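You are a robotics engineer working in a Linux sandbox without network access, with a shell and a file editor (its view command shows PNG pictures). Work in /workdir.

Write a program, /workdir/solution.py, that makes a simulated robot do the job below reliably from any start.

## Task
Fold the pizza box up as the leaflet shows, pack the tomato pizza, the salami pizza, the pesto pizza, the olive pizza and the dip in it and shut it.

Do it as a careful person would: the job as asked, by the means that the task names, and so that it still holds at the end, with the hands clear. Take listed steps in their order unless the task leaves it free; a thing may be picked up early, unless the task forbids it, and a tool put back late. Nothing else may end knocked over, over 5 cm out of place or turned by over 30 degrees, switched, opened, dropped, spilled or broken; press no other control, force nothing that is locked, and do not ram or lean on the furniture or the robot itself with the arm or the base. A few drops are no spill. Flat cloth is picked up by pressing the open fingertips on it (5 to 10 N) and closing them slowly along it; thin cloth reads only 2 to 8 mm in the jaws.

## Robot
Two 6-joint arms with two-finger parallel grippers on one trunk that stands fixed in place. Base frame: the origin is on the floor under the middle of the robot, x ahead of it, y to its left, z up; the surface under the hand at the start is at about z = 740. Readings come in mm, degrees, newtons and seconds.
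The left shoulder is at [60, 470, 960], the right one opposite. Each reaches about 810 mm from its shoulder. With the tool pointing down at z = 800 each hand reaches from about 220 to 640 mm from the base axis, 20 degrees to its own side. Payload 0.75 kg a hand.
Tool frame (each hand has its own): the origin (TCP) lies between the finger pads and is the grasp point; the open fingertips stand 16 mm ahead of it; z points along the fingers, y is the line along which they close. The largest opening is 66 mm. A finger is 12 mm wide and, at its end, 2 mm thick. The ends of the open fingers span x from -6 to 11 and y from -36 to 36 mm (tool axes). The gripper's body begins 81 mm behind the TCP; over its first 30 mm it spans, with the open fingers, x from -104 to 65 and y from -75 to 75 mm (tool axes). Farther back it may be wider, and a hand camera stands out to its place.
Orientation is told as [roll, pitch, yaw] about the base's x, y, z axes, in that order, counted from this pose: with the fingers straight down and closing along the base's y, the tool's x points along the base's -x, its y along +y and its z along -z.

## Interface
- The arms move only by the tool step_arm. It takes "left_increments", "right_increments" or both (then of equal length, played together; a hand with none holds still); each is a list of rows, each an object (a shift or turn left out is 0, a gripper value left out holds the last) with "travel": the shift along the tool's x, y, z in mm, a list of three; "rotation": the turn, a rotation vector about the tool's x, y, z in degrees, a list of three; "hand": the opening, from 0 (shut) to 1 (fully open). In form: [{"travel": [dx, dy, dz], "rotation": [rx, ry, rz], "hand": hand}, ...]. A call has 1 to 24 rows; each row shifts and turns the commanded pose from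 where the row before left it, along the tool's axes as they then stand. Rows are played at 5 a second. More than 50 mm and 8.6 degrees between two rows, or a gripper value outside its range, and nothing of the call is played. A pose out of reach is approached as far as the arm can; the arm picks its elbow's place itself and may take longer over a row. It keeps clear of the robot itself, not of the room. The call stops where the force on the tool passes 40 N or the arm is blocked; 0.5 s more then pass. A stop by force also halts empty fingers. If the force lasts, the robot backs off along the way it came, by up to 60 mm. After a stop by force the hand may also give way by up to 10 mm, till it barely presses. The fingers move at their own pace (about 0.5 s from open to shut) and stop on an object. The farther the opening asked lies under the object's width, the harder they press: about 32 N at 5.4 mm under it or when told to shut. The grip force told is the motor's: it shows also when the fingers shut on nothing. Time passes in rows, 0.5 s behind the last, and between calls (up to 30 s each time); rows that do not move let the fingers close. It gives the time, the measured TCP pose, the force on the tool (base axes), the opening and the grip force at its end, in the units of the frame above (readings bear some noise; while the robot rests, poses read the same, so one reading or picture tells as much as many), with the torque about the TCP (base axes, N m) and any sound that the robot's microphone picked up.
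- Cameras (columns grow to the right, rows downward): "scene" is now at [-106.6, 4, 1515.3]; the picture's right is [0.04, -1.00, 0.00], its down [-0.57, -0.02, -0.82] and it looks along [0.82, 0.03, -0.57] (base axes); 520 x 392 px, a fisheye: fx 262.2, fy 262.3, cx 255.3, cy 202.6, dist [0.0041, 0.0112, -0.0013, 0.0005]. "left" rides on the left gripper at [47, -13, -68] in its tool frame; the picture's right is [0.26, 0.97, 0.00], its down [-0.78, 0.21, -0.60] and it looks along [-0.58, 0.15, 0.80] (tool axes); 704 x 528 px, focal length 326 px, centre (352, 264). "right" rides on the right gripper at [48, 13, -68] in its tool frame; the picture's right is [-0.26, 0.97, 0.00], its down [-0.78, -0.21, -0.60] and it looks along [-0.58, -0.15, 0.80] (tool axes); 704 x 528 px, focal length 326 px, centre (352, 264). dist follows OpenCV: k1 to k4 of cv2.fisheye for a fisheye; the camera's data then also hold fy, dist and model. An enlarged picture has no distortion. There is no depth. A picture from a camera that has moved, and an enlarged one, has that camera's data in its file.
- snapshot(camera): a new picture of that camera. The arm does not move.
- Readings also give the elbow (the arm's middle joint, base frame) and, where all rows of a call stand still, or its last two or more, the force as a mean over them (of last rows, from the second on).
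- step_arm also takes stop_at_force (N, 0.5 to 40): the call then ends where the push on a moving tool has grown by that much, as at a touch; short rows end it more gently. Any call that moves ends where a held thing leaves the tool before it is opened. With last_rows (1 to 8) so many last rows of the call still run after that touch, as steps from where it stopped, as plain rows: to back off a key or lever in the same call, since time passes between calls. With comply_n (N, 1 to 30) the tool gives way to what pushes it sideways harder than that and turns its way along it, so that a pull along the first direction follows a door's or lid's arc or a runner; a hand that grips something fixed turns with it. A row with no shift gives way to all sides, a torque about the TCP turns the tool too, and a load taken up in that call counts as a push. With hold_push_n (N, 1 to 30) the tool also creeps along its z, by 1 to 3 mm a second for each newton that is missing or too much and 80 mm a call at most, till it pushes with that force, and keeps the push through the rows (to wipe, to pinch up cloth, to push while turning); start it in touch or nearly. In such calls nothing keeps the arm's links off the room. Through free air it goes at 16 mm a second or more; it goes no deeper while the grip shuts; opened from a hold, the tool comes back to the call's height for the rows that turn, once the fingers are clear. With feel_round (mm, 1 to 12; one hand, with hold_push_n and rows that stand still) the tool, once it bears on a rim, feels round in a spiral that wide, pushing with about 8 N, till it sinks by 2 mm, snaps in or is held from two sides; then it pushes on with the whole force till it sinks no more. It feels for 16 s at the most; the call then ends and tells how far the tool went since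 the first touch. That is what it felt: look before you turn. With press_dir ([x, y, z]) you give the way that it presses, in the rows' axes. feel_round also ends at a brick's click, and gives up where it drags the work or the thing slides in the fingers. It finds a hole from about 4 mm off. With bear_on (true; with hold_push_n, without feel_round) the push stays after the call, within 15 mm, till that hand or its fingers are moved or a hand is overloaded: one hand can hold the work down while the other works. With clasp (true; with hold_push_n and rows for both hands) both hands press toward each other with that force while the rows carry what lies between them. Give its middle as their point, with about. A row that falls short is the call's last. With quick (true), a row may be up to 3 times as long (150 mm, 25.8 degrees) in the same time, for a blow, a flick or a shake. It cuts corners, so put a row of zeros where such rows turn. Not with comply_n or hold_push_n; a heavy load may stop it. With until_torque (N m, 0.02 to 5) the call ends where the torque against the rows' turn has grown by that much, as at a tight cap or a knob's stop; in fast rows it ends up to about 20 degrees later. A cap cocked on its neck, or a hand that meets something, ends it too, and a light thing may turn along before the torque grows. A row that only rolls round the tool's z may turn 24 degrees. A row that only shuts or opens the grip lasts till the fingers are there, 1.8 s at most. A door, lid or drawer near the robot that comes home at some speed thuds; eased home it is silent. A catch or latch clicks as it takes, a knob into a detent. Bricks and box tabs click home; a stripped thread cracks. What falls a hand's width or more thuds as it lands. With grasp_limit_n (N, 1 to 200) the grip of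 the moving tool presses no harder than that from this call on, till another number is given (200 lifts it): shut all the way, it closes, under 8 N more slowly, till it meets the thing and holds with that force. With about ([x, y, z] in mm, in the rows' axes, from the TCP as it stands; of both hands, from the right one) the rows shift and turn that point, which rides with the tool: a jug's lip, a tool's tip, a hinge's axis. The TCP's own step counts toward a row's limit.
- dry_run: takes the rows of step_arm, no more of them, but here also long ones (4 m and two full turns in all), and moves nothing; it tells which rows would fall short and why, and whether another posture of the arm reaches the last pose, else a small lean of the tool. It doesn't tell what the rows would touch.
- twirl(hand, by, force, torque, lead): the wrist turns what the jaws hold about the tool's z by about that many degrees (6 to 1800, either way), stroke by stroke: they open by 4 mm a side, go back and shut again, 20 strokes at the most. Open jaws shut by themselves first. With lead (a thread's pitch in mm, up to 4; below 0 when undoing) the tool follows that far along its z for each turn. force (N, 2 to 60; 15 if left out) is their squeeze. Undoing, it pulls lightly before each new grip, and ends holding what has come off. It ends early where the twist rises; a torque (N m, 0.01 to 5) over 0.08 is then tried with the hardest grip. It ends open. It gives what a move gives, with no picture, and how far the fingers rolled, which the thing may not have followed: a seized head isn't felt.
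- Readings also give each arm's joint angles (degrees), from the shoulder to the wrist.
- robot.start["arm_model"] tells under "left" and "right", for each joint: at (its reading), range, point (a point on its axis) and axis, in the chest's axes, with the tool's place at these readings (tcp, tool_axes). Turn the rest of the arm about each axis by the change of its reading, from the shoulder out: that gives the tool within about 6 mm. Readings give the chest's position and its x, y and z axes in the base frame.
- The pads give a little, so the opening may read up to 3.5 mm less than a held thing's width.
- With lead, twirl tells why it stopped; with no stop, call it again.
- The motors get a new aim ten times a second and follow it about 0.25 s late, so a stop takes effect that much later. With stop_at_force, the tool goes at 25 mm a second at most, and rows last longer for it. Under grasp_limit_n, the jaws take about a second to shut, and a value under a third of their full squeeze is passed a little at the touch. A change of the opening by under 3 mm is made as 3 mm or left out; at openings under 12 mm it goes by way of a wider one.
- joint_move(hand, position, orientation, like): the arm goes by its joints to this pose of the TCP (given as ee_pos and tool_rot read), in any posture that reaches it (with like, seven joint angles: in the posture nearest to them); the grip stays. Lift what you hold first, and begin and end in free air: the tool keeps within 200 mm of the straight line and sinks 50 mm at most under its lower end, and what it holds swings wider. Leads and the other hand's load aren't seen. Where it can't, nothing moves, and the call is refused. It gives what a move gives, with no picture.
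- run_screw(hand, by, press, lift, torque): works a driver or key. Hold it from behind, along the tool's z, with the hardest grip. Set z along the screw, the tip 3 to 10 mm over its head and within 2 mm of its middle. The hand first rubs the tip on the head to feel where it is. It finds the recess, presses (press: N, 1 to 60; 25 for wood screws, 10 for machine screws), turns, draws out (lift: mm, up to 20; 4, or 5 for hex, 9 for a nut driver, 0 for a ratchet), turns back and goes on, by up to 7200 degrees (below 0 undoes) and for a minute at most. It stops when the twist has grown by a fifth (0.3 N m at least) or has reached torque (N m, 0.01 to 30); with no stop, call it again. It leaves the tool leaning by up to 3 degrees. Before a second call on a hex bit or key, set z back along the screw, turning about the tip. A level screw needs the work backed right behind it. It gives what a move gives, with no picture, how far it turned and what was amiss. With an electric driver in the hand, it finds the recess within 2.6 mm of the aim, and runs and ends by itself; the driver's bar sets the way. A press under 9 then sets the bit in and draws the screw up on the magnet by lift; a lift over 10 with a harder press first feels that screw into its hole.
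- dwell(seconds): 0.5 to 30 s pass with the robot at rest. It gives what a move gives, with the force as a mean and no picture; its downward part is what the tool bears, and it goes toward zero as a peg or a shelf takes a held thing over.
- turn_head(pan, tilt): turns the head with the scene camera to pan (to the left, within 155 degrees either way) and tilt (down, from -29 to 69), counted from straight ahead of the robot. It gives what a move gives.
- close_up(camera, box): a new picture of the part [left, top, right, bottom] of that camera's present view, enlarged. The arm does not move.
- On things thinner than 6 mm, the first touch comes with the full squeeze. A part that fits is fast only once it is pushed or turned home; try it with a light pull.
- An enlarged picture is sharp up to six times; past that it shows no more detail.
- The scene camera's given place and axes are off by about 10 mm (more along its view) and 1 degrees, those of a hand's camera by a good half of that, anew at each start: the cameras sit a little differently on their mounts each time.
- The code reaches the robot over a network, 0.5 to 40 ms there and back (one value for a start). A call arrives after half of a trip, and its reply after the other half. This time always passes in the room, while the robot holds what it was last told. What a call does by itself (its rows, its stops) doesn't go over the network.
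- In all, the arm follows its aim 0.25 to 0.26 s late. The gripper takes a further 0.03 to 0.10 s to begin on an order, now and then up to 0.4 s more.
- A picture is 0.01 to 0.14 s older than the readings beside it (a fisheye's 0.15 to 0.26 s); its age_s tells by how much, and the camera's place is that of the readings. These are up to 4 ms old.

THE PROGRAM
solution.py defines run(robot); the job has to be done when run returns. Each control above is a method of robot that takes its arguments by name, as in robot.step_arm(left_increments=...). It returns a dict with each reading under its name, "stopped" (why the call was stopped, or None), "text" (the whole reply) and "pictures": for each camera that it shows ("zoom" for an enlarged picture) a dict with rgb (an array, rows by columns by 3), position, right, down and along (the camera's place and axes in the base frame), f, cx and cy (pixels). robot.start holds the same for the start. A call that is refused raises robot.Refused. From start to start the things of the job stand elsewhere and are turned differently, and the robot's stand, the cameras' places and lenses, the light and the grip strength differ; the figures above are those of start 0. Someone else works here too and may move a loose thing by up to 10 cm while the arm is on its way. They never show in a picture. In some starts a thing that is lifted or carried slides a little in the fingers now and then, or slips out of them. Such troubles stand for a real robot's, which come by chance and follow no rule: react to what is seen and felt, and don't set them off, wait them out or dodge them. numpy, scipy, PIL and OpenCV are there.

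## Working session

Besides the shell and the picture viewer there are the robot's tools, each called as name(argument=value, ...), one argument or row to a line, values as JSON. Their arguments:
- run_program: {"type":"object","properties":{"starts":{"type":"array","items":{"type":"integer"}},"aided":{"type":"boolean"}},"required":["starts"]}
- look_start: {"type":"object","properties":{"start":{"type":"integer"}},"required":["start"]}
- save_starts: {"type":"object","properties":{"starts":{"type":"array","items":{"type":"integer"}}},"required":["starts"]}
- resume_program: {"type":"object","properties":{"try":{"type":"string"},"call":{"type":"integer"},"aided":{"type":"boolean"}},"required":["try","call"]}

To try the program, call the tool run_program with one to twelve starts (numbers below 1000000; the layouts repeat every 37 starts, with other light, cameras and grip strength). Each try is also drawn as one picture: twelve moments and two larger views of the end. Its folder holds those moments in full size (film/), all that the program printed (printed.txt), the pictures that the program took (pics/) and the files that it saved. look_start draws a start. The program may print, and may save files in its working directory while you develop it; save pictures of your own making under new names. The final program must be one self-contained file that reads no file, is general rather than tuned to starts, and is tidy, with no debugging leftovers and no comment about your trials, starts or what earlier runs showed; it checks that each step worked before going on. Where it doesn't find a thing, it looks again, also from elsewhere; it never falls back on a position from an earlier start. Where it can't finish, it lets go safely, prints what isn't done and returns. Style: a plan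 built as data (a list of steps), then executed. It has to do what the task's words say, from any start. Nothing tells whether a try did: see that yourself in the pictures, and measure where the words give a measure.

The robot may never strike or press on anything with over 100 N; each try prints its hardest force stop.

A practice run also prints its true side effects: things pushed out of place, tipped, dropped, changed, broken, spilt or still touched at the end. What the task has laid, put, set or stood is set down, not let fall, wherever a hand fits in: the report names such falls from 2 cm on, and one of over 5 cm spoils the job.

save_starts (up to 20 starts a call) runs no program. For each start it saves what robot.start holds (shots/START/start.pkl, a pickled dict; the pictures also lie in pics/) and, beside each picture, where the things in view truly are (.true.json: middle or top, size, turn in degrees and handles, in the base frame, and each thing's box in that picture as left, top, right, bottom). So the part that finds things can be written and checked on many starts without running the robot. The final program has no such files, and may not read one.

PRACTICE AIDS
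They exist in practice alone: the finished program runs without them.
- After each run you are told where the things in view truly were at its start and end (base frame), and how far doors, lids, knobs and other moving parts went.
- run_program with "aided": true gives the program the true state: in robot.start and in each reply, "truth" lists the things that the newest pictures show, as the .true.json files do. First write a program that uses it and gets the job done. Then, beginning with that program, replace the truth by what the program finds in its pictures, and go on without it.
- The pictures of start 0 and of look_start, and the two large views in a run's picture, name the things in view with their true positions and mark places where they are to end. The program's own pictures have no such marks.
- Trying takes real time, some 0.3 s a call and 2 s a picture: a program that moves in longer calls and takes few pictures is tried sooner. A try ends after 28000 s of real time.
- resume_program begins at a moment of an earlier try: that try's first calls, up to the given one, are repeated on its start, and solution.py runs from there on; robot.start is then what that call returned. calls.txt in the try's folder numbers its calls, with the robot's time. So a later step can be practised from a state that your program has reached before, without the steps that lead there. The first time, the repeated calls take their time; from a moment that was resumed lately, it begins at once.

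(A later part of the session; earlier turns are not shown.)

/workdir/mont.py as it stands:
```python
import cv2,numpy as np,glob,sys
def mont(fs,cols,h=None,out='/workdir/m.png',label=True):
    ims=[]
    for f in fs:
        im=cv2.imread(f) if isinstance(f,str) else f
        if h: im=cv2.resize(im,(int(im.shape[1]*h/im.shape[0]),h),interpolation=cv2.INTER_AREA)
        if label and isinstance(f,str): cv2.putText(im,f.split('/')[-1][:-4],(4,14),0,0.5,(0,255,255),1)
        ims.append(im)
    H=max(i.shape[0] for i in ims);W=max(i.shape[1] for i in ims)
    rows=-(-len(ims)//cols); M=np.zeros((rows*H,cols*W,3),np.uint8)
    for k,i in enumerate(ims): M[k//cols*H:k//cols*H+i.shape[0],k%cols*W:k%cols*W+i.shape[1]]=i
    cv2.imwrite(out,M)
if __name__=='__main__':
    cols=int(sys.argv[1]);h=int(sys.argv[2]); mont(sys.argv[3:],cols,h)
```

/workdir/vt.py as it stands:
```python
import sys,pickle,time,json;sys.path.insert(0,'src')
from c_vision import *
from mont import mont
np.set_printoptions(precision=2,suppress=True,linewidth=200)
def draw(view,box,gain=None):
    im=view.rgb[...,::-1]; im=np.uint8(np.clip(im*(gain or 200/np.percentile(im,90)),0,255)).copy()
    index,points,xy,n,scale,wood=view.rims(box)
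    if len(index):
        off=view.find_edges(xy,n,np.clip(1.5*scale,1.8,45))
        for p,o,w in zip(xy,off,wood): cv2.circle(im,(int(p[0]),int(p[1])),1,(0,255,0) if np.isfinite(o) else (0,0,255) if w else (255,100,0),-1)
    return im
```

```bash
cd /workdir; cat src/d_cell.py
```

```text
from b_servo import *
from c_vision import *


# ---------------------------------------------------------------------------- the work place

PARKED = {hand: pose(DOWN, [260, -400 * s, 980]) for hand, s in SIDE.items()}
WATCHING = {'left': pose(rz(-90) @ DOWN, [330, 330, 1000]), 'right': pose(rz(90) @ DOWN, [330, -310, 920])}
HEAD_POSES = [(0, 50), (20, 45), (-20, 45)]
DECK_X, DECK_Z = 174.0, 836.0  # the hands must keep beyond or above this edge of the robot's stand
CLUTTER_Y, CLUTTER_Z = -385.0, 845.0  # the like for other people's things on the right of the table
BOARD = TABLE + 10
# Looks at the flat blank that tell an arm's errors: the point (u, v), the tool's tilt about x and y, its yaw and the distance.
SURVEY = {
    'left': [(60, 100, 0, 0, 90, 170), (0, 280, -45, 0, -45, 260), (60, 100, 30, -30, -90, 260), (60, 0, -45, 0, 90, 260),
             (-60, 200, 0, 45, -90, 260), (60, 280, 0, -30, -90, 210), (60, 100, -30, 30, -135, 260), (0, 200, 30, 0, 0, 210),
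             (60, 200, 0, -45, 180, 210), (60, 280, -30, 30, -135, 260)],
    'right': [(60, 0, 0, 0, 180, 260), (60, -150, 45, 0, -135, 210), (60, -80, -30, -30, 90, 260), (-60, -80, 0, 45, 90, 260),
              (60, 100, 20, -20, 45, 260), (0, -80, -30, -30, 180, 210), (0, 0, 45, 0, 45, 260), (60, 0, 30, 30, -45, 210),
              (60, -150, 0, -45, 180, 210), (60, -80, 45, 0, 180, 260)]}
USUAL_PLACE = on_table(325, -50, 0)


def hand_balls(hand, T, width):
    """Balls that stand for the fingers, the gripper and the forearm: their middles and radii."""
    finger = [(2.5, 1.5, 13, 3.5), (2.5, 4, 4, 6.5), (2, 7.5, -10, 10), (1, 12, -30, 15), (0, 15, -58, 21)]
    balls = [(x, s * (y + width / 2), z, r) for x, y, z, r in finger for s in (1, -1)]
    balls += [(0, y, -88, 23) for y in (-58, -20, 20, 58)] + [(52, 14 * SIDE[hand], -82, 18), (-92, 0, -118, 30), (-52, 0, -108, 25)]
    balls = np.array(balls + [(0, 0, z, 38) for z in (-125, -165, -205)], float)
    middles, q = apply(T, balls[:, :3]), inverse(hand, T)
    if q is None:
        return middles, balls[:, 3]
    elbow, wrist = chain(hand, q)[1][2:4]
    return np.vstack([middles, np.linspace(wrist, elbow, 7)]), np.append(balls[:, 3], [40] * 7)


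def outside(*sides):
    """The distance from a block, given how far beyond each of its sides the points lie."""
    return norm(np.maximum(sides, 0), axis=0) + np.minimum(np.max(sides, axis=0), 0)


def off_deck(points):
    return outside(points[:, 0] - DECK_X, points[:, 2] - DECK_Z)


class Cell(Body):
    """The robot with what it knows of its own errors, the box, the board and the food."""

    def __init__(self, robot):
        super().__init__(robot)
        self.box, self.board, self.food = Box(USUAL_PLACE), None, {}
        self.head, self.head_mount, self.scene, self.notes = None, np.eye(4), None, {}
        self.felt = None  # the crease whose angle the fingers have just felt

    # ------------------------------------------------------------------------ moving about

    def free_space(self, points):
        """How far each point is from the board with its food and the things on the right of the table."""
        x, y, z = points.T
        gaps = [outside(y - CLUTTER_Y, z - CLUTTER_Z)]
        if self.board:
            edge, slope, right_end, left_end = self.board
            before, beside = edge + slope * y - x, np.maximum(right_end - y, y - left_end)
            gaps += [outside(before, beside, z - BOARD), outside(before + 4, beside, z - BOARD - 28)]
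        return np.min(gaps, axis=0)

    def clearance(self, hand, T, width):
        """How far the hand and forearm keep from the box, the table, the other hand and all else."""
        middles, radii = hand_balls(hand, T, width)
        other = self.arms[OTHER[hand]]
        others, their_radii = hand_balls(other.hand, other.tool(), other.width)
        apart = (norm(middles[:, None] - others, axis=2) - their_radii).min(1) - 10
        gaps = [self.box.distance(middles), middles[:, 2] - TABLE, self.free_space(middles), off_deck(middles), apart]
        return (np.min(gaps, axis=0) - radii).min()

    def ease(self, hand, poses, width):
        """How much is to spare in these poses, of the arm's range and of the space around the box."""
        told = [self.arms[hand].as_read(T) for T in poses]
        spare = [margin(hand, told) - 2]
        for T, command in zip(poses, told):
            middles, radii = hand_balls(hand, T, width)
            pushing = apply(shift(-4, 0, -30) @ command @ inv(T), middles)
            spare.append((np.minimum(self.free_space(middles), off_deck(pushing)) - radii).min())
        return min(spare)

    def route(self, hand, T, height):
        """Poses that lead to T at no less than this height, with the wrist turning by its joints on the way across."""
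        arm = self.arms[hand]
        A, B = (up(P, max(height - P[2, 3], 0)) for P in (arm.goal, T))
        a, b = inverse(hand, inv(arm.base) @ A, arm.aimed), inverse(hand, inv(arm.base) @ B)
        if a is None or b is None:
            return None
        n = int(max(norm(B[:3, 3] - A[:3, 3]) / 35, abs(b - a).max() / 8)) + 1
        across = [pose((arm.base @ forward(hand, a + t * (b - a)))[:3, :3], A[:3, 3] + t * (B[:3, 3] - A[:3, 3]))
                  for t in np.arange(1, n + 1) / n]
        poses = [row.pose for row in line(arm.goal, [A])] + across + [row.pose for row in line(B, [T])]
        return poses if all(inverse(hand, inv(arm.base) @ P) is not None for P in poses) else None

    def travel(self, hand, T, width=None, **options):
        """To T by the lowest route that keeps clear of things."""
        arm, best = self.arms[hand], (-np.inf, None)
        opening = arm.width if width is None else width
        wanted = min(15, self.clearance(hand, arm.goal, opening) - 1, self.clearance(hand, T, opening) - 1)
        for height in (0, 835, 870, 910, 960, 1010):
            poses = self.route(hand, T, height)
            if poses:
                best = max(best, (min(self.clearance(hand, P, opening) for P in poses), poses), key=lambda option: option[0])
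            if best[0] >= wanted:
                break
        if best[1] is None:
            raise Trouble(f'the {hand} hand has no way there')
        self.play({hand: [Row(P, width, ZERO) for P in best[1]]}, **options)

    def withdraw(self, *hands, to=WATCHING):
        """The hands go where they hide little and their cameras face the box."""
        for hand in hands:
            if not np.allclose(self.arms[hand].goal, to[hand]) or self.arms[hand].width < OPEN - 2:
                self.travel(hand, to[hand])
                self.play({hand: [Row(to[hand], OPEN)]}, squeeze=200)
            if not self.arms[hand].known:
                self.regain_track(hand)
                self.move(hand, [to[hand]])

    def recover(self):
        """After trouble: each hand lets go, backs out the way it came in and withdraws. One that holds the box down goes last."""
        for arm in sorted(self.arms.values(), key=lambda arm: -arm.width):
            hand = arm.hand
            if self.clearance(hand, arm.tool(), arm.width) < 25:
                T, width = arm.tool(), min(arm.width + 14, OPEN)
                exits = [up(back(T, d), dz) for d, dz in ((60, 0), (45, 35), (0, 60))]
                exits = [P for P in exits if margin(hand, [P]) > -20] or exits
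                out = max(exits, key=lambda P: sum(min(self.clearance(hand, between(T, P, t), width), 10) for t in (0.2, 0.5, 1)))
                self.play({hand: [Row(T, width, ZERO)] * 2 + line(T, [out], mm=15)}, squeeze=200)
        self.withdraw(*SIDE)

    # ------------------------------------------------------------------------ looking

    def turn_head(self, pan, tilt):
        if self.head != (pan, tilt):
            self.call('turn_head', pan=pan, tilt=tilt)
            self.wait(2.5)
            self.head, self.scene = (pan, tilt), self.call('snapshot', camera='scene')['pictures']['scene']

    def head_view(self, points, border=8):
        """A close-up of the part of the head's view that holds these points."""
        q = apply(inv(stated_camera(self.scene) @ self.head_mount), points)
        r = np.hypot(q[:, 0], q[:, 1])
        xy = [self.scene['cx'], self.scene['cy']] + self.scene['f'] * q[:, :2] * (np.arctan2(r, q[:, 2]) / (r + 1e-6))[:, None]
        part = np.clip([xy.min(0) - border, xy.max(0) + border], 0, [519, 391])
        picture = self.call('close_up', camera='scene', box=[int(x) for x in part.ravel()])['pictures']['zoom']
        return View(picture, stated_camera(picture) @ self.head_mount)

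    def hand_view(self, hand):
        picture = self.call('snapshot', camera=hand)['pictures'][hand]
        return View(picture, self.arms[hand].tool() @ self.arms[hand].mount)

    def table_view(self):
        return self.head_view([[x, y, TABLE] for x in (200, 660) for y in (-430, 450)], border=0)

    def fit_box(self, views, watched, reach):
        """Fits the box near where it was. `watched` lists groups of creases, with their ranges, that may have turned."""
        steady = ~carried_by(watched)
        box = search_place(views, self.box, reach, reach / 4, np.clip(reach / 5, 3, 10), steady)
        box = Fit(views, box, ON_TABLE, radii=(8, 5, 3) if reach > 30 else (4, 2.5), among=steady).box
        for i, group in enumerate(watched):
            group = {name: box.angles[name] + np.array([-20, 20]) if name == self.felt else limits for name, limits in group.items()}
            box = search_angles(views, box, group, carried_by([group]) & ~carried_by(watched[i + 1:]))
        creases = {name: 5 if any(name in group for group in watched) else 1 for name in CREASES if abs(box.angles[name]) > 3}
        return Fit(views, box, (0.01, 0.01, 1, 3, 3, 0.01), creases, radii=(3, 2, 1.5, 1.5))

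    def look(self, watched=(), hands=()):
        """Measures the box anew; where it isn't found, with more cameras, farther about and with the head turned."""
        views = [self.head_view(self.box.edges())] + [self.hand_view(hand) for hand in hands]
        fit = self.fit_box(views, watched, 15)
        for head in HEAD_POSES:
            if fit.sound(70):
                break
            self.turn_head(*head)
            views = [self.table_view()] + [self.hand_view(hand) for hand in SIDE]
            self.turn_head(*HEAD_POSES[0])
            fit = max([self.fit_box(views, watched, reach) for reach in (15, 130)], key=lambda f: f.matched.sum() - 3 * f.missing.sum())
        if fit.matched.sum() < 50:
            raise Trouble('the box is not to be seen')
        self.box = fit.box
        return fit

    def confirm(self, *hands):
        """A last look before a hand closes in. The box may have shifted a little, but not been moved away."""
        before = self.box.frame
        self.look(hands=hands)
        if norm(apply(self.box.frame, [[0, -150, 0], [0, 250, 0]]) - apply(before, [[0, -150, 0], [0, 250, 0]]), axis=1).max() > 14:
            raise Trouble('the box has been moved')

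    # ------------------------------------------------------------------------ learning the robot's errors

    def sight_blank(self):
        """The blank as the head's stated pose has it."""
        for head in HEAD_POSES:
            self.turn_head(*head)
            view = self.table_view()
            rough = Fit([view], search_place([view], Box(USUAL_PLACE), 170, 42, 10), (0.01, 0.01, 10, 20, 20, 0.01), radii=(15, 10, 6, 4)).box
            if Fit([view], rough, (0.7, 0.7, 2, 30, 30, 15)).sound(90):
                return rough
        raise Trouble('the flat blank is not to be seen')

    def survey_pose(self, hand, look):
        """The pose for one look of the survey, shifted toward the usual place as far as the arm needs."""
        u, v, tilt_x, tilt_y, yaw, distance = look
        R = rotation([tilt_x, tilt_y, 0]) @ rz(yaw) @ DOWN
        for share in (1, 0.75, 0.5, 0.25, 0):
            T = tool_at(R, apply(between(USUAL_PLACE, self.box.frame, share), [u, v, 0]),
                        apply(self.arms[hand].mount, [0, -0.25 * distance, distance]))
            if margin(hand, [T]) > 14 and 250 < T[0, 3] < 500 and T[1, 3] * SIDE[hand] < 300 and back(T, 130)[0, 3] > 190:
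                break
        return T

    def survey(self, hand):
        """Pictures of the blank from many postures, each with the arm's reading."""
        arm, sightings = self.arms[hand], []
        poses = [self.survey_pose(hand, look) for look in SURVEY[hand]]
        while poses:
            self.travel(hand, poses.pop(int(np.argmin([abs(inverse(hand, T) - arm.aimed).max() for T in poses]))))
            sightings.append(Sighting(hand, self.hand_view(hand), arm.q, arm.mount, self.box))
        self.withdraw(hand, to=PARKED)
        return sightings

    def calibrate(self):
        """Learns the errors of both arms and all cameras from the flat blank, and where that lies."""
        for hand, arm in self.arms.items():
            self.regain_track(hand)
            arm.offsets, arm.base, self.head_mount = np.zeros(6), np.eye(4), np.eye(4)
            arm.mount = inv(arm.reading) @ stated_camera(self.call('snapshot', camera=hand)['pictures'][hand])
        self.withdraw(*SIDE, to=PARKED)
        self.box = self.sight_blank()
        sightings = self.survey('left') + self.survey('right')
        self.turn_head(*HEAD_POSES[0])
        edges = self.box.edges()
        views = [self.head_view(edges[part]) for part in (EDGE_POINTS[:, 1] < 100, EDGE_POINTS[:, 1] > 60)]
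        seen = Fit(views, self.box, (0.7, 0.7, 2, 30, 30, 15), radii=(10, 6, 4, 3, 2, 1.5, 1.5))
        if not seen.sound(120):
            raise Trouble('the blank was moved during the survey')
        errors = solve_errors(sightings, self.box.frame)
        self.box = Box(on_table(*errors[:3]))
        for hand, arm in self.arms.items():
            arm.offsets, arm.base, askew = arm_errors(hand, errors)
            arm.mount, arm.goal = arm.mount @ askew, arm.tool()
        self.head_mount = inv(views[0].camera) @ self.box.frame @ inv(seen.box.frame) @ views[0].camera
        self.board = find_board(self.table_view())


def arm_errors(hand, errors):
    """From the solved vector: the joints' offsets, the shoulder's misplacement and the hand camera's."""
    own, root = errors[3:].reshape(2, 18)[list(SIDE).index(hand)], shift(*shoulder(hand))
    return own[:6], root @ twist(own[6:12]) @ inv(root), twist(own[12:])


class Sighting:
    """One hand camera's picture of the flat blank, and where that lies as seen from the camera."""

    def __init__(self, hand, view, q, mount, box):
        self.hand, self.view, self.q, self.mount = hand, view, q, mount
        self.take(Fit([view], search_place([view], box, 72, 10, 8), (3, 3, 5, 30, 30, 12), radii=(20, 14, 10, 7, 5, 3, 2, 1.5, 1.5)))

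    def take(self, fit):
        self.seen, self.sound = inv(self.view.camera) @ fit.box.frame, fit.sound(60)
        tool = inv(self.mount @ self.seen)
        carry = np.kron(np.eye(2), tool[:3, :3])
        carry[3:, :3] = np.radians(np.cross(tool[:3, 3], tool[:3, :3].T).T)
        play = carry @ np.diag([0.12] * 3 + [0.35] * 3) ** 2 @ carry.T
        self.weight = np.linalg.cholesky(inv(inv(fit.information + 1e-4 * np.eye(6)) + play)).T

    def camera(self, errors):
        offsets, base, askew = arm_errors(self.hand, errors)
        return base @ forward(self.hand, self.q + offsets) @ self.mount @ askew

    def misfit(self, errors):
        return self.weight @ twist_of(inv(self.camera(errors) @ self.seen) @ on_table(*errors[:3]))


def solve_errors(sightings, rough):
    """The blank's place and both arms' errors that agree best with all sightings."""
    doubt = np.tile([2] * 6 + [0.3] * 3 + [2] * 3 + [0.6] * 3 + [4, 4, 7], 2)

    def solve(start, loss):
        misfits = lambda x: np.concatenate([s.misfit(x) for s in sightings if s.sound] + [x[3:] / doubt])
        return least_squares(misfits, start, loss=loss, f_scale=2.5, max_nfev=15).x

    errors = solve(solve(np.r_[rough[:2, 3], yaw_of(rough), np.zeros(36)], 'soft_l1'), 'cauchy')
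    for s in sightings:
        s.view.camera = s.camera(errors)
        s.take(Fit([s.view], Box(on_table(*errors[:3])), (1, 1, 1, 4, 4, 4), radii=(5, 3, 2, 1.5, 1.5)))
    errors = solve(errors, 'cauchy')
    for hand in SIDE:
        if sum(s.sound and norm(s.misfit(errors)) < 5 for s in sightings if s.hand == hand) < 7:
            raise Trouble(f'the {hand} hand\'s pictures of the blank do not agree')
    return errors


def plan_view(view, corner, size, z, scale=1.0):
    """The level plane at height z as seen from above: rows run along x and columns along y from the corner."""
    x, y = np.meshgrid(*(corner[i] + (np.arange(int(size[i] * scale)) + 0.5) / scale for i in (0, 1)), indexing='ij')
    return sample(view.rgb, view.project(np.dstack([x, y, np.full(x.shape, z)]))[0])


def find_board(view):
    """The foot of the dark board's near edge: x at y = 0, its slope, and the y of both its ends."""
    corner = np.array([410, -450])
    green = plan_view(view, corner, (200, 860), TABLE)[..., 1]
    dark = green[25:] < 0.52 * np.minimum(green[:-25], np.nanmedian(green[:60]))
    y = np.flatnonzero(dark.any(0))
    x, y = dark.argmax(0)[y] + 25 + corner[0], y + corner[1]
    lines = [(slope, np.histogram(x - slope * y, np.arange(430, 620, 3))) for slope in np.arange(-0.2, 0.2, 0.005)]
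    slope, (counts, bins) = max(lines, key=lambda option: option[1][0].max())
    on = abs(x - slope * y - bins[counts.argmax()] - 1.5) < 3
    if on.sum() < 200:
        raise Trouble('the board is not to be seen')
    return (*np.polyfit(y[on], x[on], 1)[::-1], *np.percentile(y[on], [0.5, 99.5]))
```

```bash
cd /workdir; cat src/e_folding.py
```

```text
from d_cell import *


# ---------------------------------------------------------------------------- holding and moving the box

def touch_poses(cell, hand, spots, leans, frames):
    """A map from a place of the box to a pose in which the shut fingers rest on flat card, at the first spot that has room."""
    def pose_at(spot, R, frame):
        return tool_at(R, apply(frame, [*spot, 3]), low_tip(R))

    def merit(at):
        return min(cell.clearance(hand, up(at(cell.box.frame), 12), 0), cell.ease(hand, list(map(at, frames)), 0), 7)

    flat = [spot for spot in spots if cell.box.distance(apply(cell.box.frame, [[*spot, 1.5]]))[0] < 0]
    return max((partial(pose_at, spot, leaning(hand, lean, yaw)) for spot in flat for yaw in (0, 90, -90) for lean in leans), key=merit)


def landing(cell, hand, T, push):
    """Rows that bring the fingertips down on T and press."""
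    return line(cell.arms[hand].goal, [up(T, 14)]) + [Row(up(T, 7)), Row(up(T, 2))] + [Row(T, None, -push * EZ)] * 2


def pin(cell, hand, spot, lean):
    """The shut fingers hold the box down."""
    at = touch_poses(cell, hand, [spot], (lean, lean - 12, lean + 10), [cell.box.frame])
    cell.travel(hand, up(at(cell.box.frame), 90), 0)
    cell.confirm()
    cell.play({hand: landing(cell, hand, at(cell.box.frame), 18)})


def unpin(cell, hand):
    T = cell.arms[hand].tool()
    cell.move(hand, [up(T, 8), up(T, 80)])


def drag(cell, goal):
    """Both hands press on the card with their fingertips, far apart, and slide it. The one that goes farther presses harder."""
    at = {}
    for hand, along in (('right', (-172, -118, -60, -20)), ('left', (210, 170))):
        at[hand] = touch_poses(cell, hand, [(u, v) for v in along for u in (0, 35, 65)], (15, 3), [cell.box.frame, goal])
        cell.travel(hand, up(at[hand](cell.box.frame), 70), 0)
    cell.confirm()
    start = cell.box.frame
    ways = {hand: at[hand](goal)[:3, 3] - at[hand](start)[:3, 3] for hand in at}
    longest = max(map(norm, ways.values())) + 1
    loads = {hand: 10 + 6 * norm(way) / longest for hand, way in ways.items()}
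    cell.play({hand: landing(cell, hand, at[hand](start), loads[hand]) for hand in at})
    landed = {hand: shift(*cell.arms[hand].error()) for hand in at}
    pushes = {hand: loads[hand] * (0.45 * way / max(norm(way), 6) - EZ) for hand, way in ways.items()}
    shares = span(0, 1, 12 / longest)[1:]
    for _ in range(2):
        cell.play({hand: [Row(landed[hand] @ at[hand](between(start, goal, t)), None, pushes[hand]) for t in shares] for hand in at})
        lags = {hand: np.clip(-cell.arms[hand].error(), -5, 5) * [1, 1, 0] for hand in at}
        if max(map(norm, lags.values())) < 2.5:
            break
        pushes, shares = {hand: pushes[hand] + lags[hand] for hand in at}, [1, 1]
    cell.box = Box(goal, cell.box.angles)
    cell.move_both({hand: [up(cell.arms[hand].tool(), dz) for dz in (6, 70)] for hand in at})


WALL_GRIP = tool_at(leaning('right', 0), [0, -88.4, 30])


def hold_wall(cell):
    """The right hand takes hold of the finished front wall."""
    cell.travel('right', up(cell.box.frame @ WALL_GRIP, 60), 34)
    cell.confirm()
    T = cell.box.frame @ WALL_GRIP
    cell.move('right', [T], within=1.5)
    cell.play({'right': [Row(T, 0)]}, squeeze=18)
    if not 5 < cell.arms['right'].width < 14:
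        raise Trouble('the front wall is not in the fingers')
    cell.play({'right': [Row(T, 0, -3 * EZ)]}, squeeze=18)


def release_wall(cell):
    T = cell.arms['right'].tool()
    cell.play({'right': [Row(T, 30, ZERO)] * 2 + line(T, [up(T, 60)])}, squeeze=200)


def slide_by_wall(cell, goal):
    hold_wall(cell)
    start = cell.box.frame
    shares = np.linspace(0, 1, steps_between(start, goal, 10, 2) + 1)[1:]
    cell.play({'right': [Row(between(start, goal, t) @ WALL_GRIP, 0, -EZ) for t in shares]}, squeeze=18, carrying=True)
    cell.box = Box(goal, cell.box.angles)
    release_wall(cell)


# Where the box should lie for a step: the x, y and yaw liked best, how far from that y will do, and the poses needed there.
Place = namedtuple('Place', 'x y yaw leeway needs')


def room(cell, needs, frame):
    """How much the card and the hands have to spare once the box is slid to this frame."""
    move = frame @ inv(cell.box.frame)
    card = apply(move, cell.box.edges())
    spare = cell.free_space(card[card[:, 0] > 400]).min(initial=99) - 1
    return spare if spare < -8 else min(spare, *(cell.ease(hand, [move @ T for T in poses], width) for hand, poses, width in needs))


def roomy_frame(cell, place, needs):
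    """The frame nearest to the place that leaves room enough, or else the most."""
    offsets = product(range(-72, 41, 4), (0, -20, 20), (0, 3, -3, 6, -6, 9, 12, 15))
    best, goal = -np.inf, None
    for dx, dy, turn in sorted(offsets, key=lambda d: norm(np.multiply(d, [1, 0.7, 2]))):
        frame = on_table(place.x + dx, place.y + dy, place.yaw + turn)
        spare = room(cell, needs, frame)
        if spare > best + 0.5:
            best, goal = spare, frame
        if best > 8:
            break
    return goal


def put_in_place(cell, place):
    """Slides the box until the hands have room for the step."""
    for _ in range(3):
        needs, here = place.needs(cell), cell.box.frame
        near = abs(here[1, 3] - place.y) < place.leeway and -12 < yaw_of(here) - place.yaw < 18
        spare = room(cell, needs, here)
        if near and spare >= 0:
            return
        goal = roomy_frame(cell, place, needs)
        if (near and spare > room(cell, needs, goal) - 3) or steps_between(here, goal, 4, 2) == 1:
            return
        (slide_by_wall if locked(cell) else drag)(cell, goal)
        cell.withdraw(*SIDE)
        cell.look(hands=SIDE)


# ---------------------------------------------------------------------------- folding card that lies on the table

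def rest_after(top):
    """The angle that a crease keeps after it has been folded this far."""
    return 0.65 * (top - 12)


def overbend(cell, name, first, goal, most=178):
    """How far to fold a crease: `first`, and on a later go as much farther as the last one fell short."""
    top = cell.notes[name] + (goal - cell.box.angles[name]) / 0.65 if name in cell.notes else first
    return float(np.clip(top, first, most))


# A crease as one hand works it: the creases that add up to its angle, its place (u, v) and outward direction on the box,
# the panel's length, the opening that pries it, which way the tool's y points, and the length of a narrow strip at its root.
Hinge = namedtuple('Hinge', 'creases hand u v heading length bite sense strip')
FAR_SIDE = Hinge(('far side',), 'right', 86.5, -30, 0, 50, 59, -1, 0)
NEAR_SIDE = Hinge(('near side',), 'right', -86.5, -70, 180, 50, 59, 1, 0)
INNER_WALL = Hinge(('wall top', 'inner wall'), 'right', 0, -141.8, -90, 54.6, 62, -1, 6.6)
FRONT_WALL = Hinge(('front wall',), 'right', 0, -91.7, -90, 0, 0, -1, 0)
FLAP = Hinge(('flap',), 'left', 0, 314.8, 90, 41.5, 54.5, 1, 0)


def angle_of(hinge, cell):
    return sum(cell.box.angles[name] for name in hinge.creases)


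class Fold:
    """One hand astride a crease. One fingertip pins the card behind it, the other lifts the panel as the hand rolls over.

    Its frame lies on the table under the crease, with x pointing out along the flat panel.
    """

    def __init__(self, cell, hinge):
        self.cell, self.hinge, self.hand, self.arm = cell, hinge, hinge.hand, cell.arms[hinge.hand]
        self.angle, self.sunk = angle_of(hinge, cell), 0.0

    def frame(self):
        return self.cell.box.frame @ pose(rz(self.hinge.heading), [self.hinge.u, self.hinge.v, 0])

    def axes(self, roll, aside=0):
        return ry(-roll) @ rx(aside) @ axes(-EZ, self.hinge.sense * EX)

    def by_lifter(self, roll, width, x, z, aside=0):
        """The pose with the lifting fingertip x beyond the flat panel's edge and z over the table."""
        R = self.axes(roll, aside)
        return self.frame() @ tool_at(R, [self.hinge.length + x, 0, z], low_tip(R, self.hinge.sense * width / 2))

    def by_pin(self, behind, roll, width, z=3.5):
        """The pose with the pinning fingertip this far behind the crease."""
        R = self.axes(roll)
        z += 1.5 * max(sind(roll), 0) + self.sunk
        return self.frame() @ tool_at(R, [-behind, 0, z], low_tip(R, -self.hinge.sense * width / 2))

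    def push(self, inward, down):
        return self.frame()[:3, :3] @ [-inward, 0, -down]

    def play(self, rows, squeeze=None):
        self.cell.play({self.hand: rows}, squeeze)

    def outer_face(self, behind, angle, share=1.0):
        """A point of the panel's outer face, seen from the pinning fingertip."""
        strip = self.hinge.strip
        return [behind, -1.5] + strip * ray(angle / 2) + (share * self.hinge.length - strip) * ray(angle) + 1.5 * ray(angle - 90)

    def opening(self, behind, angle, roll):
        """The opening that holds the panel at this angle."""
        edge, normal = self.outer_face(behind, angle), ray(angle - 90)
        width = edge @ ray(roll) - 0.087 * (edge @ ray(roll + 90))
        if angle > roll + 60:
            width = max(width, edge @ normal / (ray(roll) @ normal))
        return min(width, OPEN)

    def feel_card(self, behind, roll):
        """The card's height is where the pinning fingertip has come to rest."""
        tip = TIP - [0, self.hinge.sense * self.arm.width / 2, 0]
        dz = apply(self.arm.tool(), tip)[2] - apply(self.by_pin(behind, roll, self.arm.width), tip)[2]
        self.sunk += dz
        self.arm.aimed = self.arm.joints(up(self.arm.goal, dz))

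    def bear_down(self, behind, roll):
        self.feel_card(behind, roll)
        self.play([Row(self.by_pin(behind, roll, self.arm.width), None, self.push(1, 23))])
        self.feel_card(behind, roll)

    def come_down(self, behind, roll, width):
        self.cell.travel(self.hand, self.by_pin(behind, roll, width, 70), width)
        self.cell.confirm(self.hand)
        self.cell.move(self.hand, [self.by_pin(behind, roll, width, 9)], within=1.5)
        self.play([Row(self.by_pin(behind, roll, width, 4)), Row(self.by_pin(behind, roll, width), None, self.push(0, 8))])

    def hold(self, seconds):
        """The longer a crease is held, the less it springs back."""
        self.play([Row(self.arm.goal)])
        self.cell.wait(seconds)

    def let_go(self, behind, roll, width):
        path = [(roll, w) for w in span(width, OPEN, 8)[1:]] + [(r, OPEN) for r in span(roll, 20, 7)[1:]]
        self.play([Row(self.by_pin(behind, r, w), w, self.push(0, 4)) for r, w in path], squeeze=200)
        self.cell.move(self.hand, [up(self.arm.tool(), 6), back(self.arm.tool(), 70)])

    def roll_edge(self, behind, rolls, per_call, least):
        """With the panel's cut edge pressed against the lifting finger, the hand rolls about the pinning fingertip."""
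        for i in range(0, len(rolls), per_call):
            part = rolls[i:i + per_call]
            self.play([Row(self.by_pin(behind, r, self.arm.width), self.arm.width - 7, self.push(2, 23)) for r in part], squeeze=11)
            self.feel_card(behind, part[-1])
            if self.arm.width < least or (self.arm.squeeze < 2 and i > per_call):
                break
        else:
            self.hold(3)
        self.let_go(behind, part[-1], self.arm.width)

    def pry(self):
        """Gets a panel off the table: a fingertip is set on the table beside its edge and bites on it."""
        shut, wide = self.hinge.bite, min(self.hinge.bite + 7, OPEN)
        tilt, bite = -atand(5, wide), -atand(3, shut)
        self.cell.travel(self.hand, self.by_lifter(tilt, wide, 4, 45), wide)
        self.cell.confirm(self.hand)
        self.cell.move(self.hand, [self.by_lifter(tilt, wide, 4, 6)], mm=12, within=1.5)
        rows = [Row(self.by_lifter(tilt, wide, x, z), None, self.push(0, f)) for x, z, f in ((4, 2, 0), (4, 0.5, 1), (1.5, 0.5, 2), (-1.5, 0.5, 2))]
        rows += [Row(self.by_lifter(tilt, w, -1.5, 0.5), w, self.push(1, 3)) for w in span(wide, shut, 3)[1:]]
        self.play(rows + [Row(self.by_lifter(bite, shut, -1.5, 0.5), None, self.push(1, f)) for f in (4, 8)], squeeze=11)
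        T = inv(self.frame()) @ self.arm.tool()
        behind = -apply(T, low_tip(T, -self.hinge.sense * self.arm.width / 2))[0]
        self.bear_down(behind, bite)
        self.roll_edge(behind, [bite, -1, *range(2, 40, 3)], 2, self.hinge.length - 6)

    def lift_edge(self):
        """Takes a panel that already stands off the table farther up by its edge."""
        width = self.opening(8, self.angle, 0)
        self.come_down(8, 0, min(width + 8, OPEN))
        self.bear_down(8, 0)
        self.play([Row(self.by_pin(8, 0, w), w, self.push(1, 23)) for w in span(self.arm.width, width + 1, 4)[1:]], squeeze=11)
        self.feel_card(8, 0)
        self.roll_edge(8, list(span(0, 48, 4)), 3, 0.6 * self.hinge.length)

    def stroke(self, behind, roll_at, top, seconds):
        """The lifting finger pushes the panel's face over to `top`, while the hand rolls as `roll_at` tells."""
        path = [(roll_at(a), self.opening(behind, a, roll_at(a))) for a in span(self.angle - 3, top, 6)]
        roll, width = path[0]
        self.come_down(behind, roll, min(width + 8, OPEN))
        self.feel_card(behind, roll)
        path = [(roll, w) for w in span(min(width + 8, OPEN), width, 8)[1:]] + path
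        jaws = [None] + [w for _, w in path]
        rows = [(r, w, jaw) for (r, w), jaw in zip(path + path[-1:], jaws)]
        for i in range(0, len(rows), 4):
            self.play([Row(self.by_pin(behind, r, w), jaw, self.push(0, 18)) for r, w, jaw in rows[i:i + 4]], squeeze=200)
            self.feel_card(behind, rows[i:i + 4][-1][0])
        self.hold(seconds)
        self.let_go(behind, *path[-1])

    def sweep(self):
        """A stroke that keeps the fingertip at the panel's edge, for a panel that still leans far out."""
        height = max(self.outer_face(9, self.angle - 3)[1], 0)

        def roll_at(angle):
            edge = self.outer_face(9, angle)
            return min(atand(edge[1], edge[0]) - np.degrees(np.arcsin(min(height / norm(edge), 0.9))), 50)

        self.stroke(9, roll_at, self.angle + 76, 4)

    def pressing_point(self):
        return min(36, 60 - self.outer_face(0, max(self.angle, 55))[0])

    def press(self, top):
        """A stroke that lays the standing panel far over the floor."""
        behind = self.pressing_point()

        def roll_at(angle):
            point = self.outer_face(behind, angle, 0.68)
            return min(atand(point[1], point[0]), 0.9 * (angle - self.angle + 3), 49)

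        self.stroke(behind, roll_at, top, 7)


def lift_panel(hinge, cell):
    """One go at raising a panel from the table, in the way that suits its angle."""
    fold = Fold(cell, hinge)
    (fold.pry if fold.angle < 8 else fold.lift_edge if fold.angle < 32 else fold.sweep)()


def lifting_needs(hinge, cell):
    fold = Fold(cell, hinge)
    lowest = fold.by_lifter(-4.5, OPEN, 3, 0.5) if fold.angle < 8 else fold.by_pin(8, 0, OPEN)
    return [(hinge.hand, [lowest, fold.by_pin(9, 20, OPEN)], OPEN), (hinge.hand, [fold.by_pin(9, 48, 45)], 45)]


def square_side(hinge, cell):
    name = hinge.creases[0]
    top = overbend(cell, name, 154, 90)
    Fold(cell, hinge).press(top)
    cell.notes[name] = top


def squaring_needs(hinge, cell):
    fold = Fold(cell, hinge)
    behind = fold.pressing_point()
    return [(hinge.hand, [fold.by_pin(behind, 0, OPEN), fold.by_pin(behind, 20, OPEN)], OPEN), (hinge.hand, [fold.by_pin(behind, 49, 20)], 20)]


# ---------------------------------------------------------------------------- folding card that stands free

def bend(cell, hand, at, name, top, squeeze):
    """Takes a panel by its faces, turns it to `top` and goes back with it. at(angle) is the tool's pose for an angle."""
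    now, rest = cell.box.angles[name], max(rest_after(top), cell.box.angles[name])
    cell.travel(hand, back(at(now), 50), 24)
    cell.confirm()
    cell.move(hand, [at(now)], within=1.5)
    for rows in ([Row(at(now), 0)], [Row(at(a)) for a in span(now, top, 7)[1:]]):
        cell.play({hand: rows}, squeeze)
        if not 1 < cell.arms[hand].width < 9:
            raise Trouble(f'the {name} is not in the fingers')
    cell.wait(6)
    cell.play({hand: [Row(at(a)) for a in span(top, rest, 7)[1:]] + [Row(at(rest), 18)] * 3}, squeeze=200)
    cell.move(hand, [back(at(rest), 50)])
    cell.box, cell.felt = cell.box.folded({name: rest}), name


def easiest(cell, hand, options, angles):
    """Of several maps from an angle to the tool's pose, the one that leaves the most to spare."""
    return max(options, key=lambda at: min(cell.ease(hand, [back(at(angles[0]), 50), *map(at, angles)], 24), 12))


def ear_poses(cell, side, end):
    """The hand for an ear, and its poses as it holds the ear from above."""
    hand, name = 'right' if end == 'front' else 'left', f'{side} {end} ear'
    su, sv = 1 if side == 'far' else -1, -1 if end == 'front' else 1
    now, wall = cell.box.angles[name], cell.box.angles[side + ' side']

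    def at(grip, angle):
        return cell.box.folded({name: angle, side + ' side': np.interp(angle, [now, now + 30], [wall, min(wall, 89)])}).panels()[name] @ grip

    grips = [tool_at(axes(-su * EX, face * EZ), [su * 122.5, sv * 130.3, 1.5]) for face in (1, -1)]
    return hand, easiest(cell, hand, [partial(at, grip) for grip in grips], span(now, 155, 30))


def ear_needs(side, end, cell):
    hand, at = ear_poses(cell, side, end)
    return [(hand, [at(a) for a in span(cell.box.angles[f'{side} {end} ear'], 155, 45)], 10)]


def fold_ear(side, end, cell):
    name = f'{side} {end} ear'
    hand, at = ear_poses(cell, side, end)
    top = overbend(cell, name, 152, 90.5, 165)
    pin(cell, OTHER[hand], *(((0, 60), 25) if end == 'front' else ((0, -30), 20)))
    bend(cell, hand, at, name, top, 20)
    cell.notes[name] = top
    unpin(cell, OTHER[hand])


# ---------------------------------------------------------------------------- the double front wall

def inner_wall_point(front, bent, r):
    """The inner wall's outer face, r from its crease, in the frame of the front wall's crease.

    Of the angle by which it is bent, the stiff crease before the wall's top takes little, till the ears lever it over.
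    """
    top = np.interp(bent, [18, 70, 150, 180], [0, 19, 25, 55])
    return [0, 1.5] + 50.1 * ray(front) + 6.6 * ray(front + top) + r * ray(front + bent) + 1.5 * ray(front + bent - 90)


def raising_needs(cell):
    fold = Fold(cell, FRONT_WALL)
    return [('right', [fold.by_lifter(-48, OPEN, 118, 15), fold.by_lifter(-48, OPEN, 30, 70)], OPEN)]


def raise_front_wall(cell):
    """A fingertip goes under the lifted inner wall and carries it up, and the front wall with it."""
    fold, bent = Fold(cell, FRONT_WALL), angle_of(INNER_WALL, cell) + 3
    at = partial(fold.by_lifter, -48, OPEN)
    pin(cell, 'left', (0, 50), 22)
    cell.travel('right', at(118, 70), OPEN)
    cell.move('right', [at(118, 15), at(112, 5)], mm=12, within=1.5)
    cell.move('right', [at(86, 4)], mm=8)
    points = [inner_wall_point(a, bent, 22 + 6 * max(1 - a / 30, 0)) for a in span(0, 92, 6)]
    for i in range(0, len(points), 4):
        fold.play([Row(at(*p), None, fold.push(2, 0)) for p in points[i:i + 4]])
    cell.wait(3)
    cell.move('right', [at(30, 70), at(100, 40), at(125, 70)])
    cell.box = cell.box.folded({'front wall': 48})
    unpin(cell, 'left')


ROLLING = FRONT_WALL._replace(u=-42)
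ON_RIDGE = tool_at(leaning('left', 62), [50, -87, 56.5], (2.5, 5.5, 8.5))


def astride(cell, inner, outer, aside=0):
    """The row that has one fingertip at `inner` and the other as near to `outer` as the hand's opening and tilt allow."""
    tilt = float(np.clip(atand(inner[1] - outer[1], max(outer[0] - inner[0], 1)), -2, 47))
    width = min((outer[0] - inner[0]) / cosd(tilt), OPEN)
    return Row(Fold(cell, ROLLING).by_lifter(-tilt, width, *(inner + width * ray(-tilt)), aside), width, ZERO)


def pushing_up(cell, front, bent):
    """The front wall is pushed up by the inner wall while that is nearly straight, and else by its own face."""
    if bent < 70:
        return astride(cell, inner_wall_point(front, bent + 4, 35), [np.interp(front, [34, 70, 90], [112, 72, 25]), 36])
    outer = [0, 1.5] + 36 * ray(front) + 2 * ray(front - 90)
    return astride(cell, outer + OPEN * ray(133), outer)


def rolling(cell, bent):
    """One fingertip bears on the inner wall and the other backs the standing front wall."""
    outside = np.interp(bent, [27, 55, 90, 150], [25, 8, 3, 1.5])
    return astride(cell, inner_wall_point(90, bent, 32), [outside, 36], np.interp(bent, [120, 175], [0, 25]))


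def rolling_needs(cell):
    rows = [pushing_up(cell, 35, 25)] + [rolling(cell, bent) for bent in (30, 90, 130, 180)]
    return [('right', [row.pose for row in rows], 40), ('left', [cell.box.frame @ ON_RIDGE], 0)]


def locked(cell):
    return cell.clicks >= 2 and cell.box.angles['front wall'] > 84 and angle_of(INNER_WALL, cell) > 168


def press_tabs(cell, clamp):
    """The left hand bears on the wall's top, while the right holds both walls together and strokes them downward."""
    ridge, way = cell.box.frame @ ON_RIDGE, cell.box.frame[:3, :3] @ [0, 0.12, -1]
    cell.travel('left', up(ridge, 25), 0)
    cell.move('left', [up(ridge, 7)], within=1.5)
    for push in (22, 26, 28, 28):
        cell.play({'left': [Row(ridge, None, 8 * way)] * 2})
        cell.play({'right': [Row(clamp, 0, -4 * EZ)] * 4}, squeeze=26)
        cell.play({'right': [Row(clamp, 0, -6 * EZ)] * 2}, squeeze=8)
        cell.play({'left': [Row(ridge, None, push * way)] * 2})
        cell.play({'right': [Row(up(clamp, -dz), 0, -9 * EZ) for dz in span(2, 13, 1.5)]}, squeeze=8)
        cell.wait(2)
        if cell.clicks >= 2:
            break
        cell.play({'left': [Row(ridge, None, 8 * way)], 'right': [Row(up(clamp, -dz), 14, ZERO) for dz in (13, 13, 6, 0)]}, squeeze=200)
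    cell.play({'left': [Row(ridge, None, 12 * way)]})


def lock_front_wall(cell):
    """Rolls the inner wall over the ears and presses its tabs into their slots. If they don't take, it is let up gently."""
    def roll(rows):
        for i in range(0, len(rows), 5):
            cell.play({'right': rows[i:i + 5]}, squeeze=15)

    pin(cell, 'left', (-30, 50), 22)
    front, bent = cell.box.angles['front wall'], angle_of(INNER_WALL, cell)
    rows = [pushing_up(cell, angle, bent) for angle in span(min(front, 90) - 14, 90, 6)]
    rows += [rolling(cell, angle) for angle in span(min(bent + 4, 65), 180, 6)]
    clamp = rows[-1].pose
    cell.travel('right', back(rows[0].pose, 55), rows[0].width)
    cell.move('right', [rows[0].pose])
    roll(rows[1:] + [Row(clamp, 0, -4 * EZ)] * 2)
    if cell.arms['right'].width > 22:
        raise Trouble('the inner wall has not gone down')
    cell.box, cell.clicks = cell.box.folded({'front wall': 90, 'wall top': 80, 'inner wall': 100}), 0
    unpin(cell, 'left')
    press_tabs(cell, clamp)
    if cell.clicks >= 2:
        cell.play({'right': [Row(up(clamp, -10), 26, ZERO)] * 3}, squeeze=200)
    else:
        roll([rolling(cell, angle) for angle in span(170, 90, 8)] + [pushing_up(cell, angle, 90) for angle in span(90, 35, 8)])
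    cell.move('right', [back(cell.arms['right'].goal, 70)])
    unpin(cell, 'left')
```

```bash
cd /workdir; cat src/f_lid.py src/z_plan.py; cat mock.py; cat lay.py
```

```text
from e_folding import *


# ---------------------------------------------------------------------------- the lid

def lid_point(wall, slope, s, d=-1.5):
    """(v, z) of the point s along the lid and d inside it, with the back wall and the lid at these angles to the table."""
    return [91.5, 1.5] + 50 * ray(wall) + s * ray(slope) + d * ray(slope + 90)


def flap_point(wall, slope, flap, r, d=-1.5):
    return lid_point(wall, slope, 173.3, 0) + r * ray(slope + flap) + d * ray(slope + flap + 90)


def in_profile(cell, point, lean, y=0.0):
    """The pose in the box's middle plane that leans toward the lid's end and has the fingertip at y on this (v, z)."""
    return cell.box.frame @ tool_at(rx(-lean) @ DOWN, [0, *point], TIP + [0, y, 0])


def under_flap(cell, wall, load=1.0, d=-1.5, r=26):
    """The left hand with a fingertip under the flap; under load the lid and the flap give a little."""
    point = flap_point(wall, wall + 10 * load, cell.box.angles['flap'] + 10 * load, r, d)
    return in_profile(cell, point, np.interp(wall, [20, 90], [50, 12]), 20)


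def lid_needs(cell):
    return [('left', [under_flap(cell, wall) for wall in (0, 20, 45, 70, 90)], 40)]


def raise_lid(cell):
    """A fingertip goes under the lifted flap and carries it up, and the lid and the back wall with it."""
    at, now = partial(under_flap, cell), cell.box.angles['back wall']
    hold_wall(cell)
    cell.travel('left', up(at(now, 0, -6, 60), 40), 40)
    cell.move('left', [up(at(now, 0, -6, 52), -8)], within=1.5)
    cell.move('left', [at(now, 0, -6)], mm=8)
    for part in np.array_split(span(now, 90, 4), 3):
        cell.play({'left': [Row(at(wall, min((wall - now) / 12, 1))) for wall in part]})
    cell.wait(4)
    cell.play({'left': [Row(at(wall, (wall - 30) / 60)) for wall in span(90, 30, 5)]})
    cell.move('left', [at(30, 0) @ shift(0, 15, -45)])
    cell.box = cell.box.folded({'back wall': 45})
    release_wall(cell)


def wing_poses(cell, side):
    """The left hand's poses as it holds a wing by its faces from the lid's free end."""
    name, su = side + ' wing', 1 if side == 'far' else -1

    def at(grip, angle):
        return cell.box.folded({name: angle}).panels()[name] @ grip

    grips = [tool_at(axes([-su * sind(skew), -cosd(skew), 0], face * EZ), [su * 106, 284, 1.5]) for skew in (25, 15, 5) for face in (-1, 1)]
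    return easiest(cell, 'left', [partial(at, grip) for grip in grips], span(cell.box.angles[name], 118, 30))


def wing_pinch(cell, side, skew, face, angle):
    """The pose that has one finger on the outside of the lid and one on the outside of the wing."""
    su, half = 1 if side == 'far' else -1, (180 - angle) / 2
    inward = np.array([-su * cosd(half), 0, sind(half)])
    R = axes(sind(skew) * inward - cosd(skew) * EY, face * np.array([su * sind(half), 0, cosd(half)]))
    point = [su * 82.1, 276, 1.5] + inward * (29 * cosd(half) - 1.5 * sind(half))
    return cell.box.panels()['lid'] @ tool_at(R, point, TIP + 5 * np.sign(R[:, 0] @ inward) * EX)


def pinch_poses(cell, side):
    options = [partial(wing_pinch, cell, side, skew, face) for skew in (28, 22, 16) for face in (-1, 1)]
    return easiest(cell, 'left', options, span(cell.box.angles[side + ' wing'], 170, 30))


def wing_needs(side, cell):
    now = cell.box.angles[side + ' wing']
    at, top = (wing_poses(cell, side), 118) if now < 55 else (pinch_poses(cell, side), 170)
    return [('left', [back(at(now), 50), *map(at, span(now, top, 45))], 30)]


def fold_wing(side, cell):
    """A flat wing is turned up by its faces. One that stands is pinched against the lid."""
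    name = side + ' wing'
    hold_wall(cell)
    now = cell.box.angles[name]
    if now < 55:
        bend(cell, 'left', wing_poses(cell, side), name, 118, 28)
    else:
        at, top = pinch_poses(cell, side), overbend(cell, name, 166, 94, 184)
        width = lambda angle: 58 * sind((180 - angle) / 2) + 3 * cosd((180 - angle) / 2)
        cell.travel('left', back(at(now), 50), width(now) + 12)
        cell.confirm()
        cell.move('left', [at(now)], within=1.5)
        cell.play({'left': [Row(at(now), width(now) + 5)] + [Row(at(a), width(a)) for a in span(now, top, 6)]}, squeeze=200)
        cell.wait(6)
        cell.play({'left': [Row(at(a), width(a)) for a in span(top, 90, 7)[1:]] + [Row(at(90), width(90) + 12)] * 2})
        cell.move('left', [back(at(90), 50)])
        cell.box, cell.notes[name] = cell.box.folded({name: 90}), top
    release_wall(cell)


def flap_poses(cell):
    def at(grip, angle):
        return cell.box.folded({'flap': angle}).panels()['flap'] @ grip

    grips = [tool_at(axes(-EY, face * EZ), [0, 334, 1.5]) for face in (-1, 1)]
    return easiest(cell, 'left', [partial(at, grip) for grip in grips], span(cell.box.angles['flap'], 84, 30))


def flap_needs(cell):
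    return [('left', list(map(flap_poses(cell), span(cell.box.angles['flap'], 84, 30))), 24)]


def fold_flap(cell):
    hold_wall(cell)
    bend(cell, 'left', flap_poses(cell), 'flap', 84, 28)
    release_wall(cell)
from f_lid import *


# ---------------------------------------------------------------------------- the plan

# A step is tried until `done`, at most `tries` times. Before each go the box is put in `place`; after it,
# the creases in `watch` are measured, group by group, within the ranges given.
Step = namedtuple('Step', 'name done act place watch tries', defaults=(None, (), 4))


def reached(least, *creases):
    return lambda cell: sum(cell.box.angles[name] for name in creases) >= least


def central(needs):
    return Place(358, -35, 2, 30, needs)


def side_steps():
    sides = {'far': FAR_SIDE, 'near': NEAR_SIDE}
    for side, hinge in sides.items():
        yield Step(f'raise the {side} side', reached(56, side + ' side'), partial(lift_panel, hinge),
                   central(partial(lifting_needs, hinge)), [{side + ' side': (0, 95)}], 9)
    for side, hinge in sides.items():
        watch = [{side + ' side': (45, 110)}] + [{f'{side} {end} ear': (-60, 10)} for end in ('front', 'back')]
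        yield Step(f'square the {side} side', reached(87, side + ' side'), partial(square_side, hinge),
                   central(partial(squaring_needs, hinge)), watch, 5)
    for end, side in product(('front', 'back'), sides):
        name = f'{side} {end} ear'
        yield Step(f'fold in the {name}', reached(86.5, name), partial(fold_ear, side, end),
                   central(partial(ear_needs, side, end)), [{side + ' side': (75, 105)}, {name: (-60, 115)}])


def front_steps():
    walls = [{'front wall': (0, 100)}, {'wall top': (0, 100), 'inner wall': (0, 115)}]
    yield Step('lift the inner wall', reached(14, *INNER_WALL.creases), partial(lift_panel, INNER_WALL),
               central(partial(lifting_needs, INNER_WALL)), [{'inner wall': (0, 70)}], 6)
    yield Step('raise the front wall', reached(38, 'front wall'), raise_front_wall,
               central(raising_needs), [{'front wall': (0, 80), 'inner wall': (0, 60)}])
    yield Step('roll the inner wall in and lock its tabs', locked, lock_front_wall, central(rolling_needs), walls, 5)


def lid_steps():
    lid = {'back wall': (0, 100), 'lid': (-20, 40)}
    yield Step('lift the flap', reached(18, 'flap'), partial(lift_panel, FLAP),
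               Place(358, -128, 2, 12, partial(lifting_needs, FLAP)), [{'flap': (0, 70)}], 6)
    yield Step('raise the back wall and the lid', reached(35, 'back wall'), raise_lid, Place(358, -110, 2, 60, lid_needs), [lid, {'flap': (0, 70)}])
    for side in ('far', 'near'):
        yield Step(f'fold in the {side} wing', reached(91, side + ' wing'), partial(fold_wing, side),
                   Place(358, -90, 2, 60, partial(wing_needs, side)), [{'back wall': (25, 80)}, {side + ' wing': (-10, 115)}], 6)
    yield Step('fold the flap', reached(38, 'flap'), fold_flap, Place(358, -90, 2, 60, flap_needs), [{'back wall': (25, 80)}, {'flap': (0, 90)}])


PLAN = [Step('find the blank and learn the robot\'s errors', lambda cell: cell.board is not None, Cell.calibrate, tries=3),
        *side_steps(), *front_steps(), *lid_steps()]


def attempt(cell, step):
    """One go at a step, and a look at what came of it."""
    cell.felt = None
    try:
        if step.place:
            put_in_place(cell, step.place)
        step.act(cell)
        cell.withdraw(*SIDE)
    except Trouble as trouble:
        print(f'{step.name}: {trouble}')
        cell.recover()
    if cell.board:
        cell.look(step.watch, SIDE)


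def carry_out(cell, step):
    for _ in range(step.tries):
        if not step.done(cell):
            attempt(cell, step)
    return step.done(cell)


def run(robot):
    cell, to_do = Cell(robot), list(PLAN)
    try:
        while to_do and carry_out(cell, to_do[0]):
            to_do.pop(0)
    except Trouble as trouble:
        print(f'{to_do[0].name}: {trouble}')
    print('Not done: ' + '; '.join(step.name for step in to_do) if to_do else 'The box is folded, packed and shut.')
import sys,pickle,glob,json,time; sys.path.insert(0,'/workdir/src')
from z_plan import *
np.set_printoptions(precision=1,suppress=True,linewidth=220)
def load(path):
    first,_,d,state,arms,box=pickle.load(open(path,'rb')); c=object.__new__(Cell); c.__dict__.update(state); c.arms={}
    for h in arms: c.arms[h]=object.__new__(Arm); c.arms[h].__dict__.update(arms[h])
    c.box=Box(box['frame'],box['angles']); return c
def layout(s):
    T={}
    for c in ('scene','left','right'):
        for t in json.load(open(f'/workdir/shots/{s}/pics/000_{c}.true.json'))['things']: T[t['name']]=t
    names=[n for n in ('tomato pizza','salami pizza','pesto pizza','olive pizza','dip') if n in T]
    f=np.array([T[n]['centre'][:2] for n in names]); p=np.polyfit(f[:,1],f[:,0],1)
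    return (p[1]-32,p[0],f[:,1].min()-37,f[:,1].max()+42),T
from PIL import Image
from vt import draw
from mont import mont
def picture(path):
    j=json.load(open(path[:-4]+'.json')); j['rgb']=np.array(Image.open(path).convert('RGB')); return j
def view_of(c,path):
    p=picture(path); kind=path[:-4].split('_')[-1]
    return View(p,stated_camera(p)@c.head_mount) if kind=='zoom' else View(p,c.arms[kind].tool()@c.arms[kind].mount)
def at_call(run,start,n):
    """the cell at checkpoint n and the three views of the look before it"""
    d=glob.glob(f'/workdir/runs/{run:03d}_start{start}')[0]; c=load(f'{d}/ck_{n}.pkl')
    calls=[l.split() for l in open(d+'/calls.txt')]; k=-1; files=sorted(glob.glob(d+'/pics/*.png'),key=lambda f:int(f.split('/')[-1].split('_')[0]))
    shots=[int(x[0]) for x in calls if x[0].isdigit() and x[-1] in('snapshot','close_up')]
    own=[f for f in files if not f.split('/')[-1].startswith('000')]
    i=max(j for j,m in enumerate(shots) if m<=n)
    if len(own)!=len(shots): i+=len(own)-len(shots)
    return c,[view_of(c,f) for f in own[i-2:i+1]]
def show(V,box,h=520):
    for i,v in enumerate(V): cv2.imwrite(f'/tmp/v{i}.png',draw(v,box))
    import os; os.system(f'python3 /workdir/mont.py {len(V)} {h} '+' '.join(f'/tmp/v{i}.png' for i in range(len(V))))
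import json,numpy as np
np.set_printoptions(precision=0,suppress=True,linewidth=200)
for s in range(20):
    T={}
    for c in ('scene','left','right'):
        for t in json.load(open(f'shots/{s}/pics/000_{c}.true.json'))['things']: T[t['name']]=t
    b=T['pizza box']; f=np.array([T[n]['centre'][:2] for n in ('tomato pizza','salami pizza','pesto pizza','olive pizza','dip') if n in T])
    p=np.polyfit(f[:,1],f[:,0],1)
    print(s,'box',np.array(b['centre'][:2]),b['yaw'],'edge@-200,0,200',np.polyval(p,[-200,0,200])-45,'food',f.ravel(),[int(T[n]['yaw']) for n in T if n.endswith('pizza')])
```

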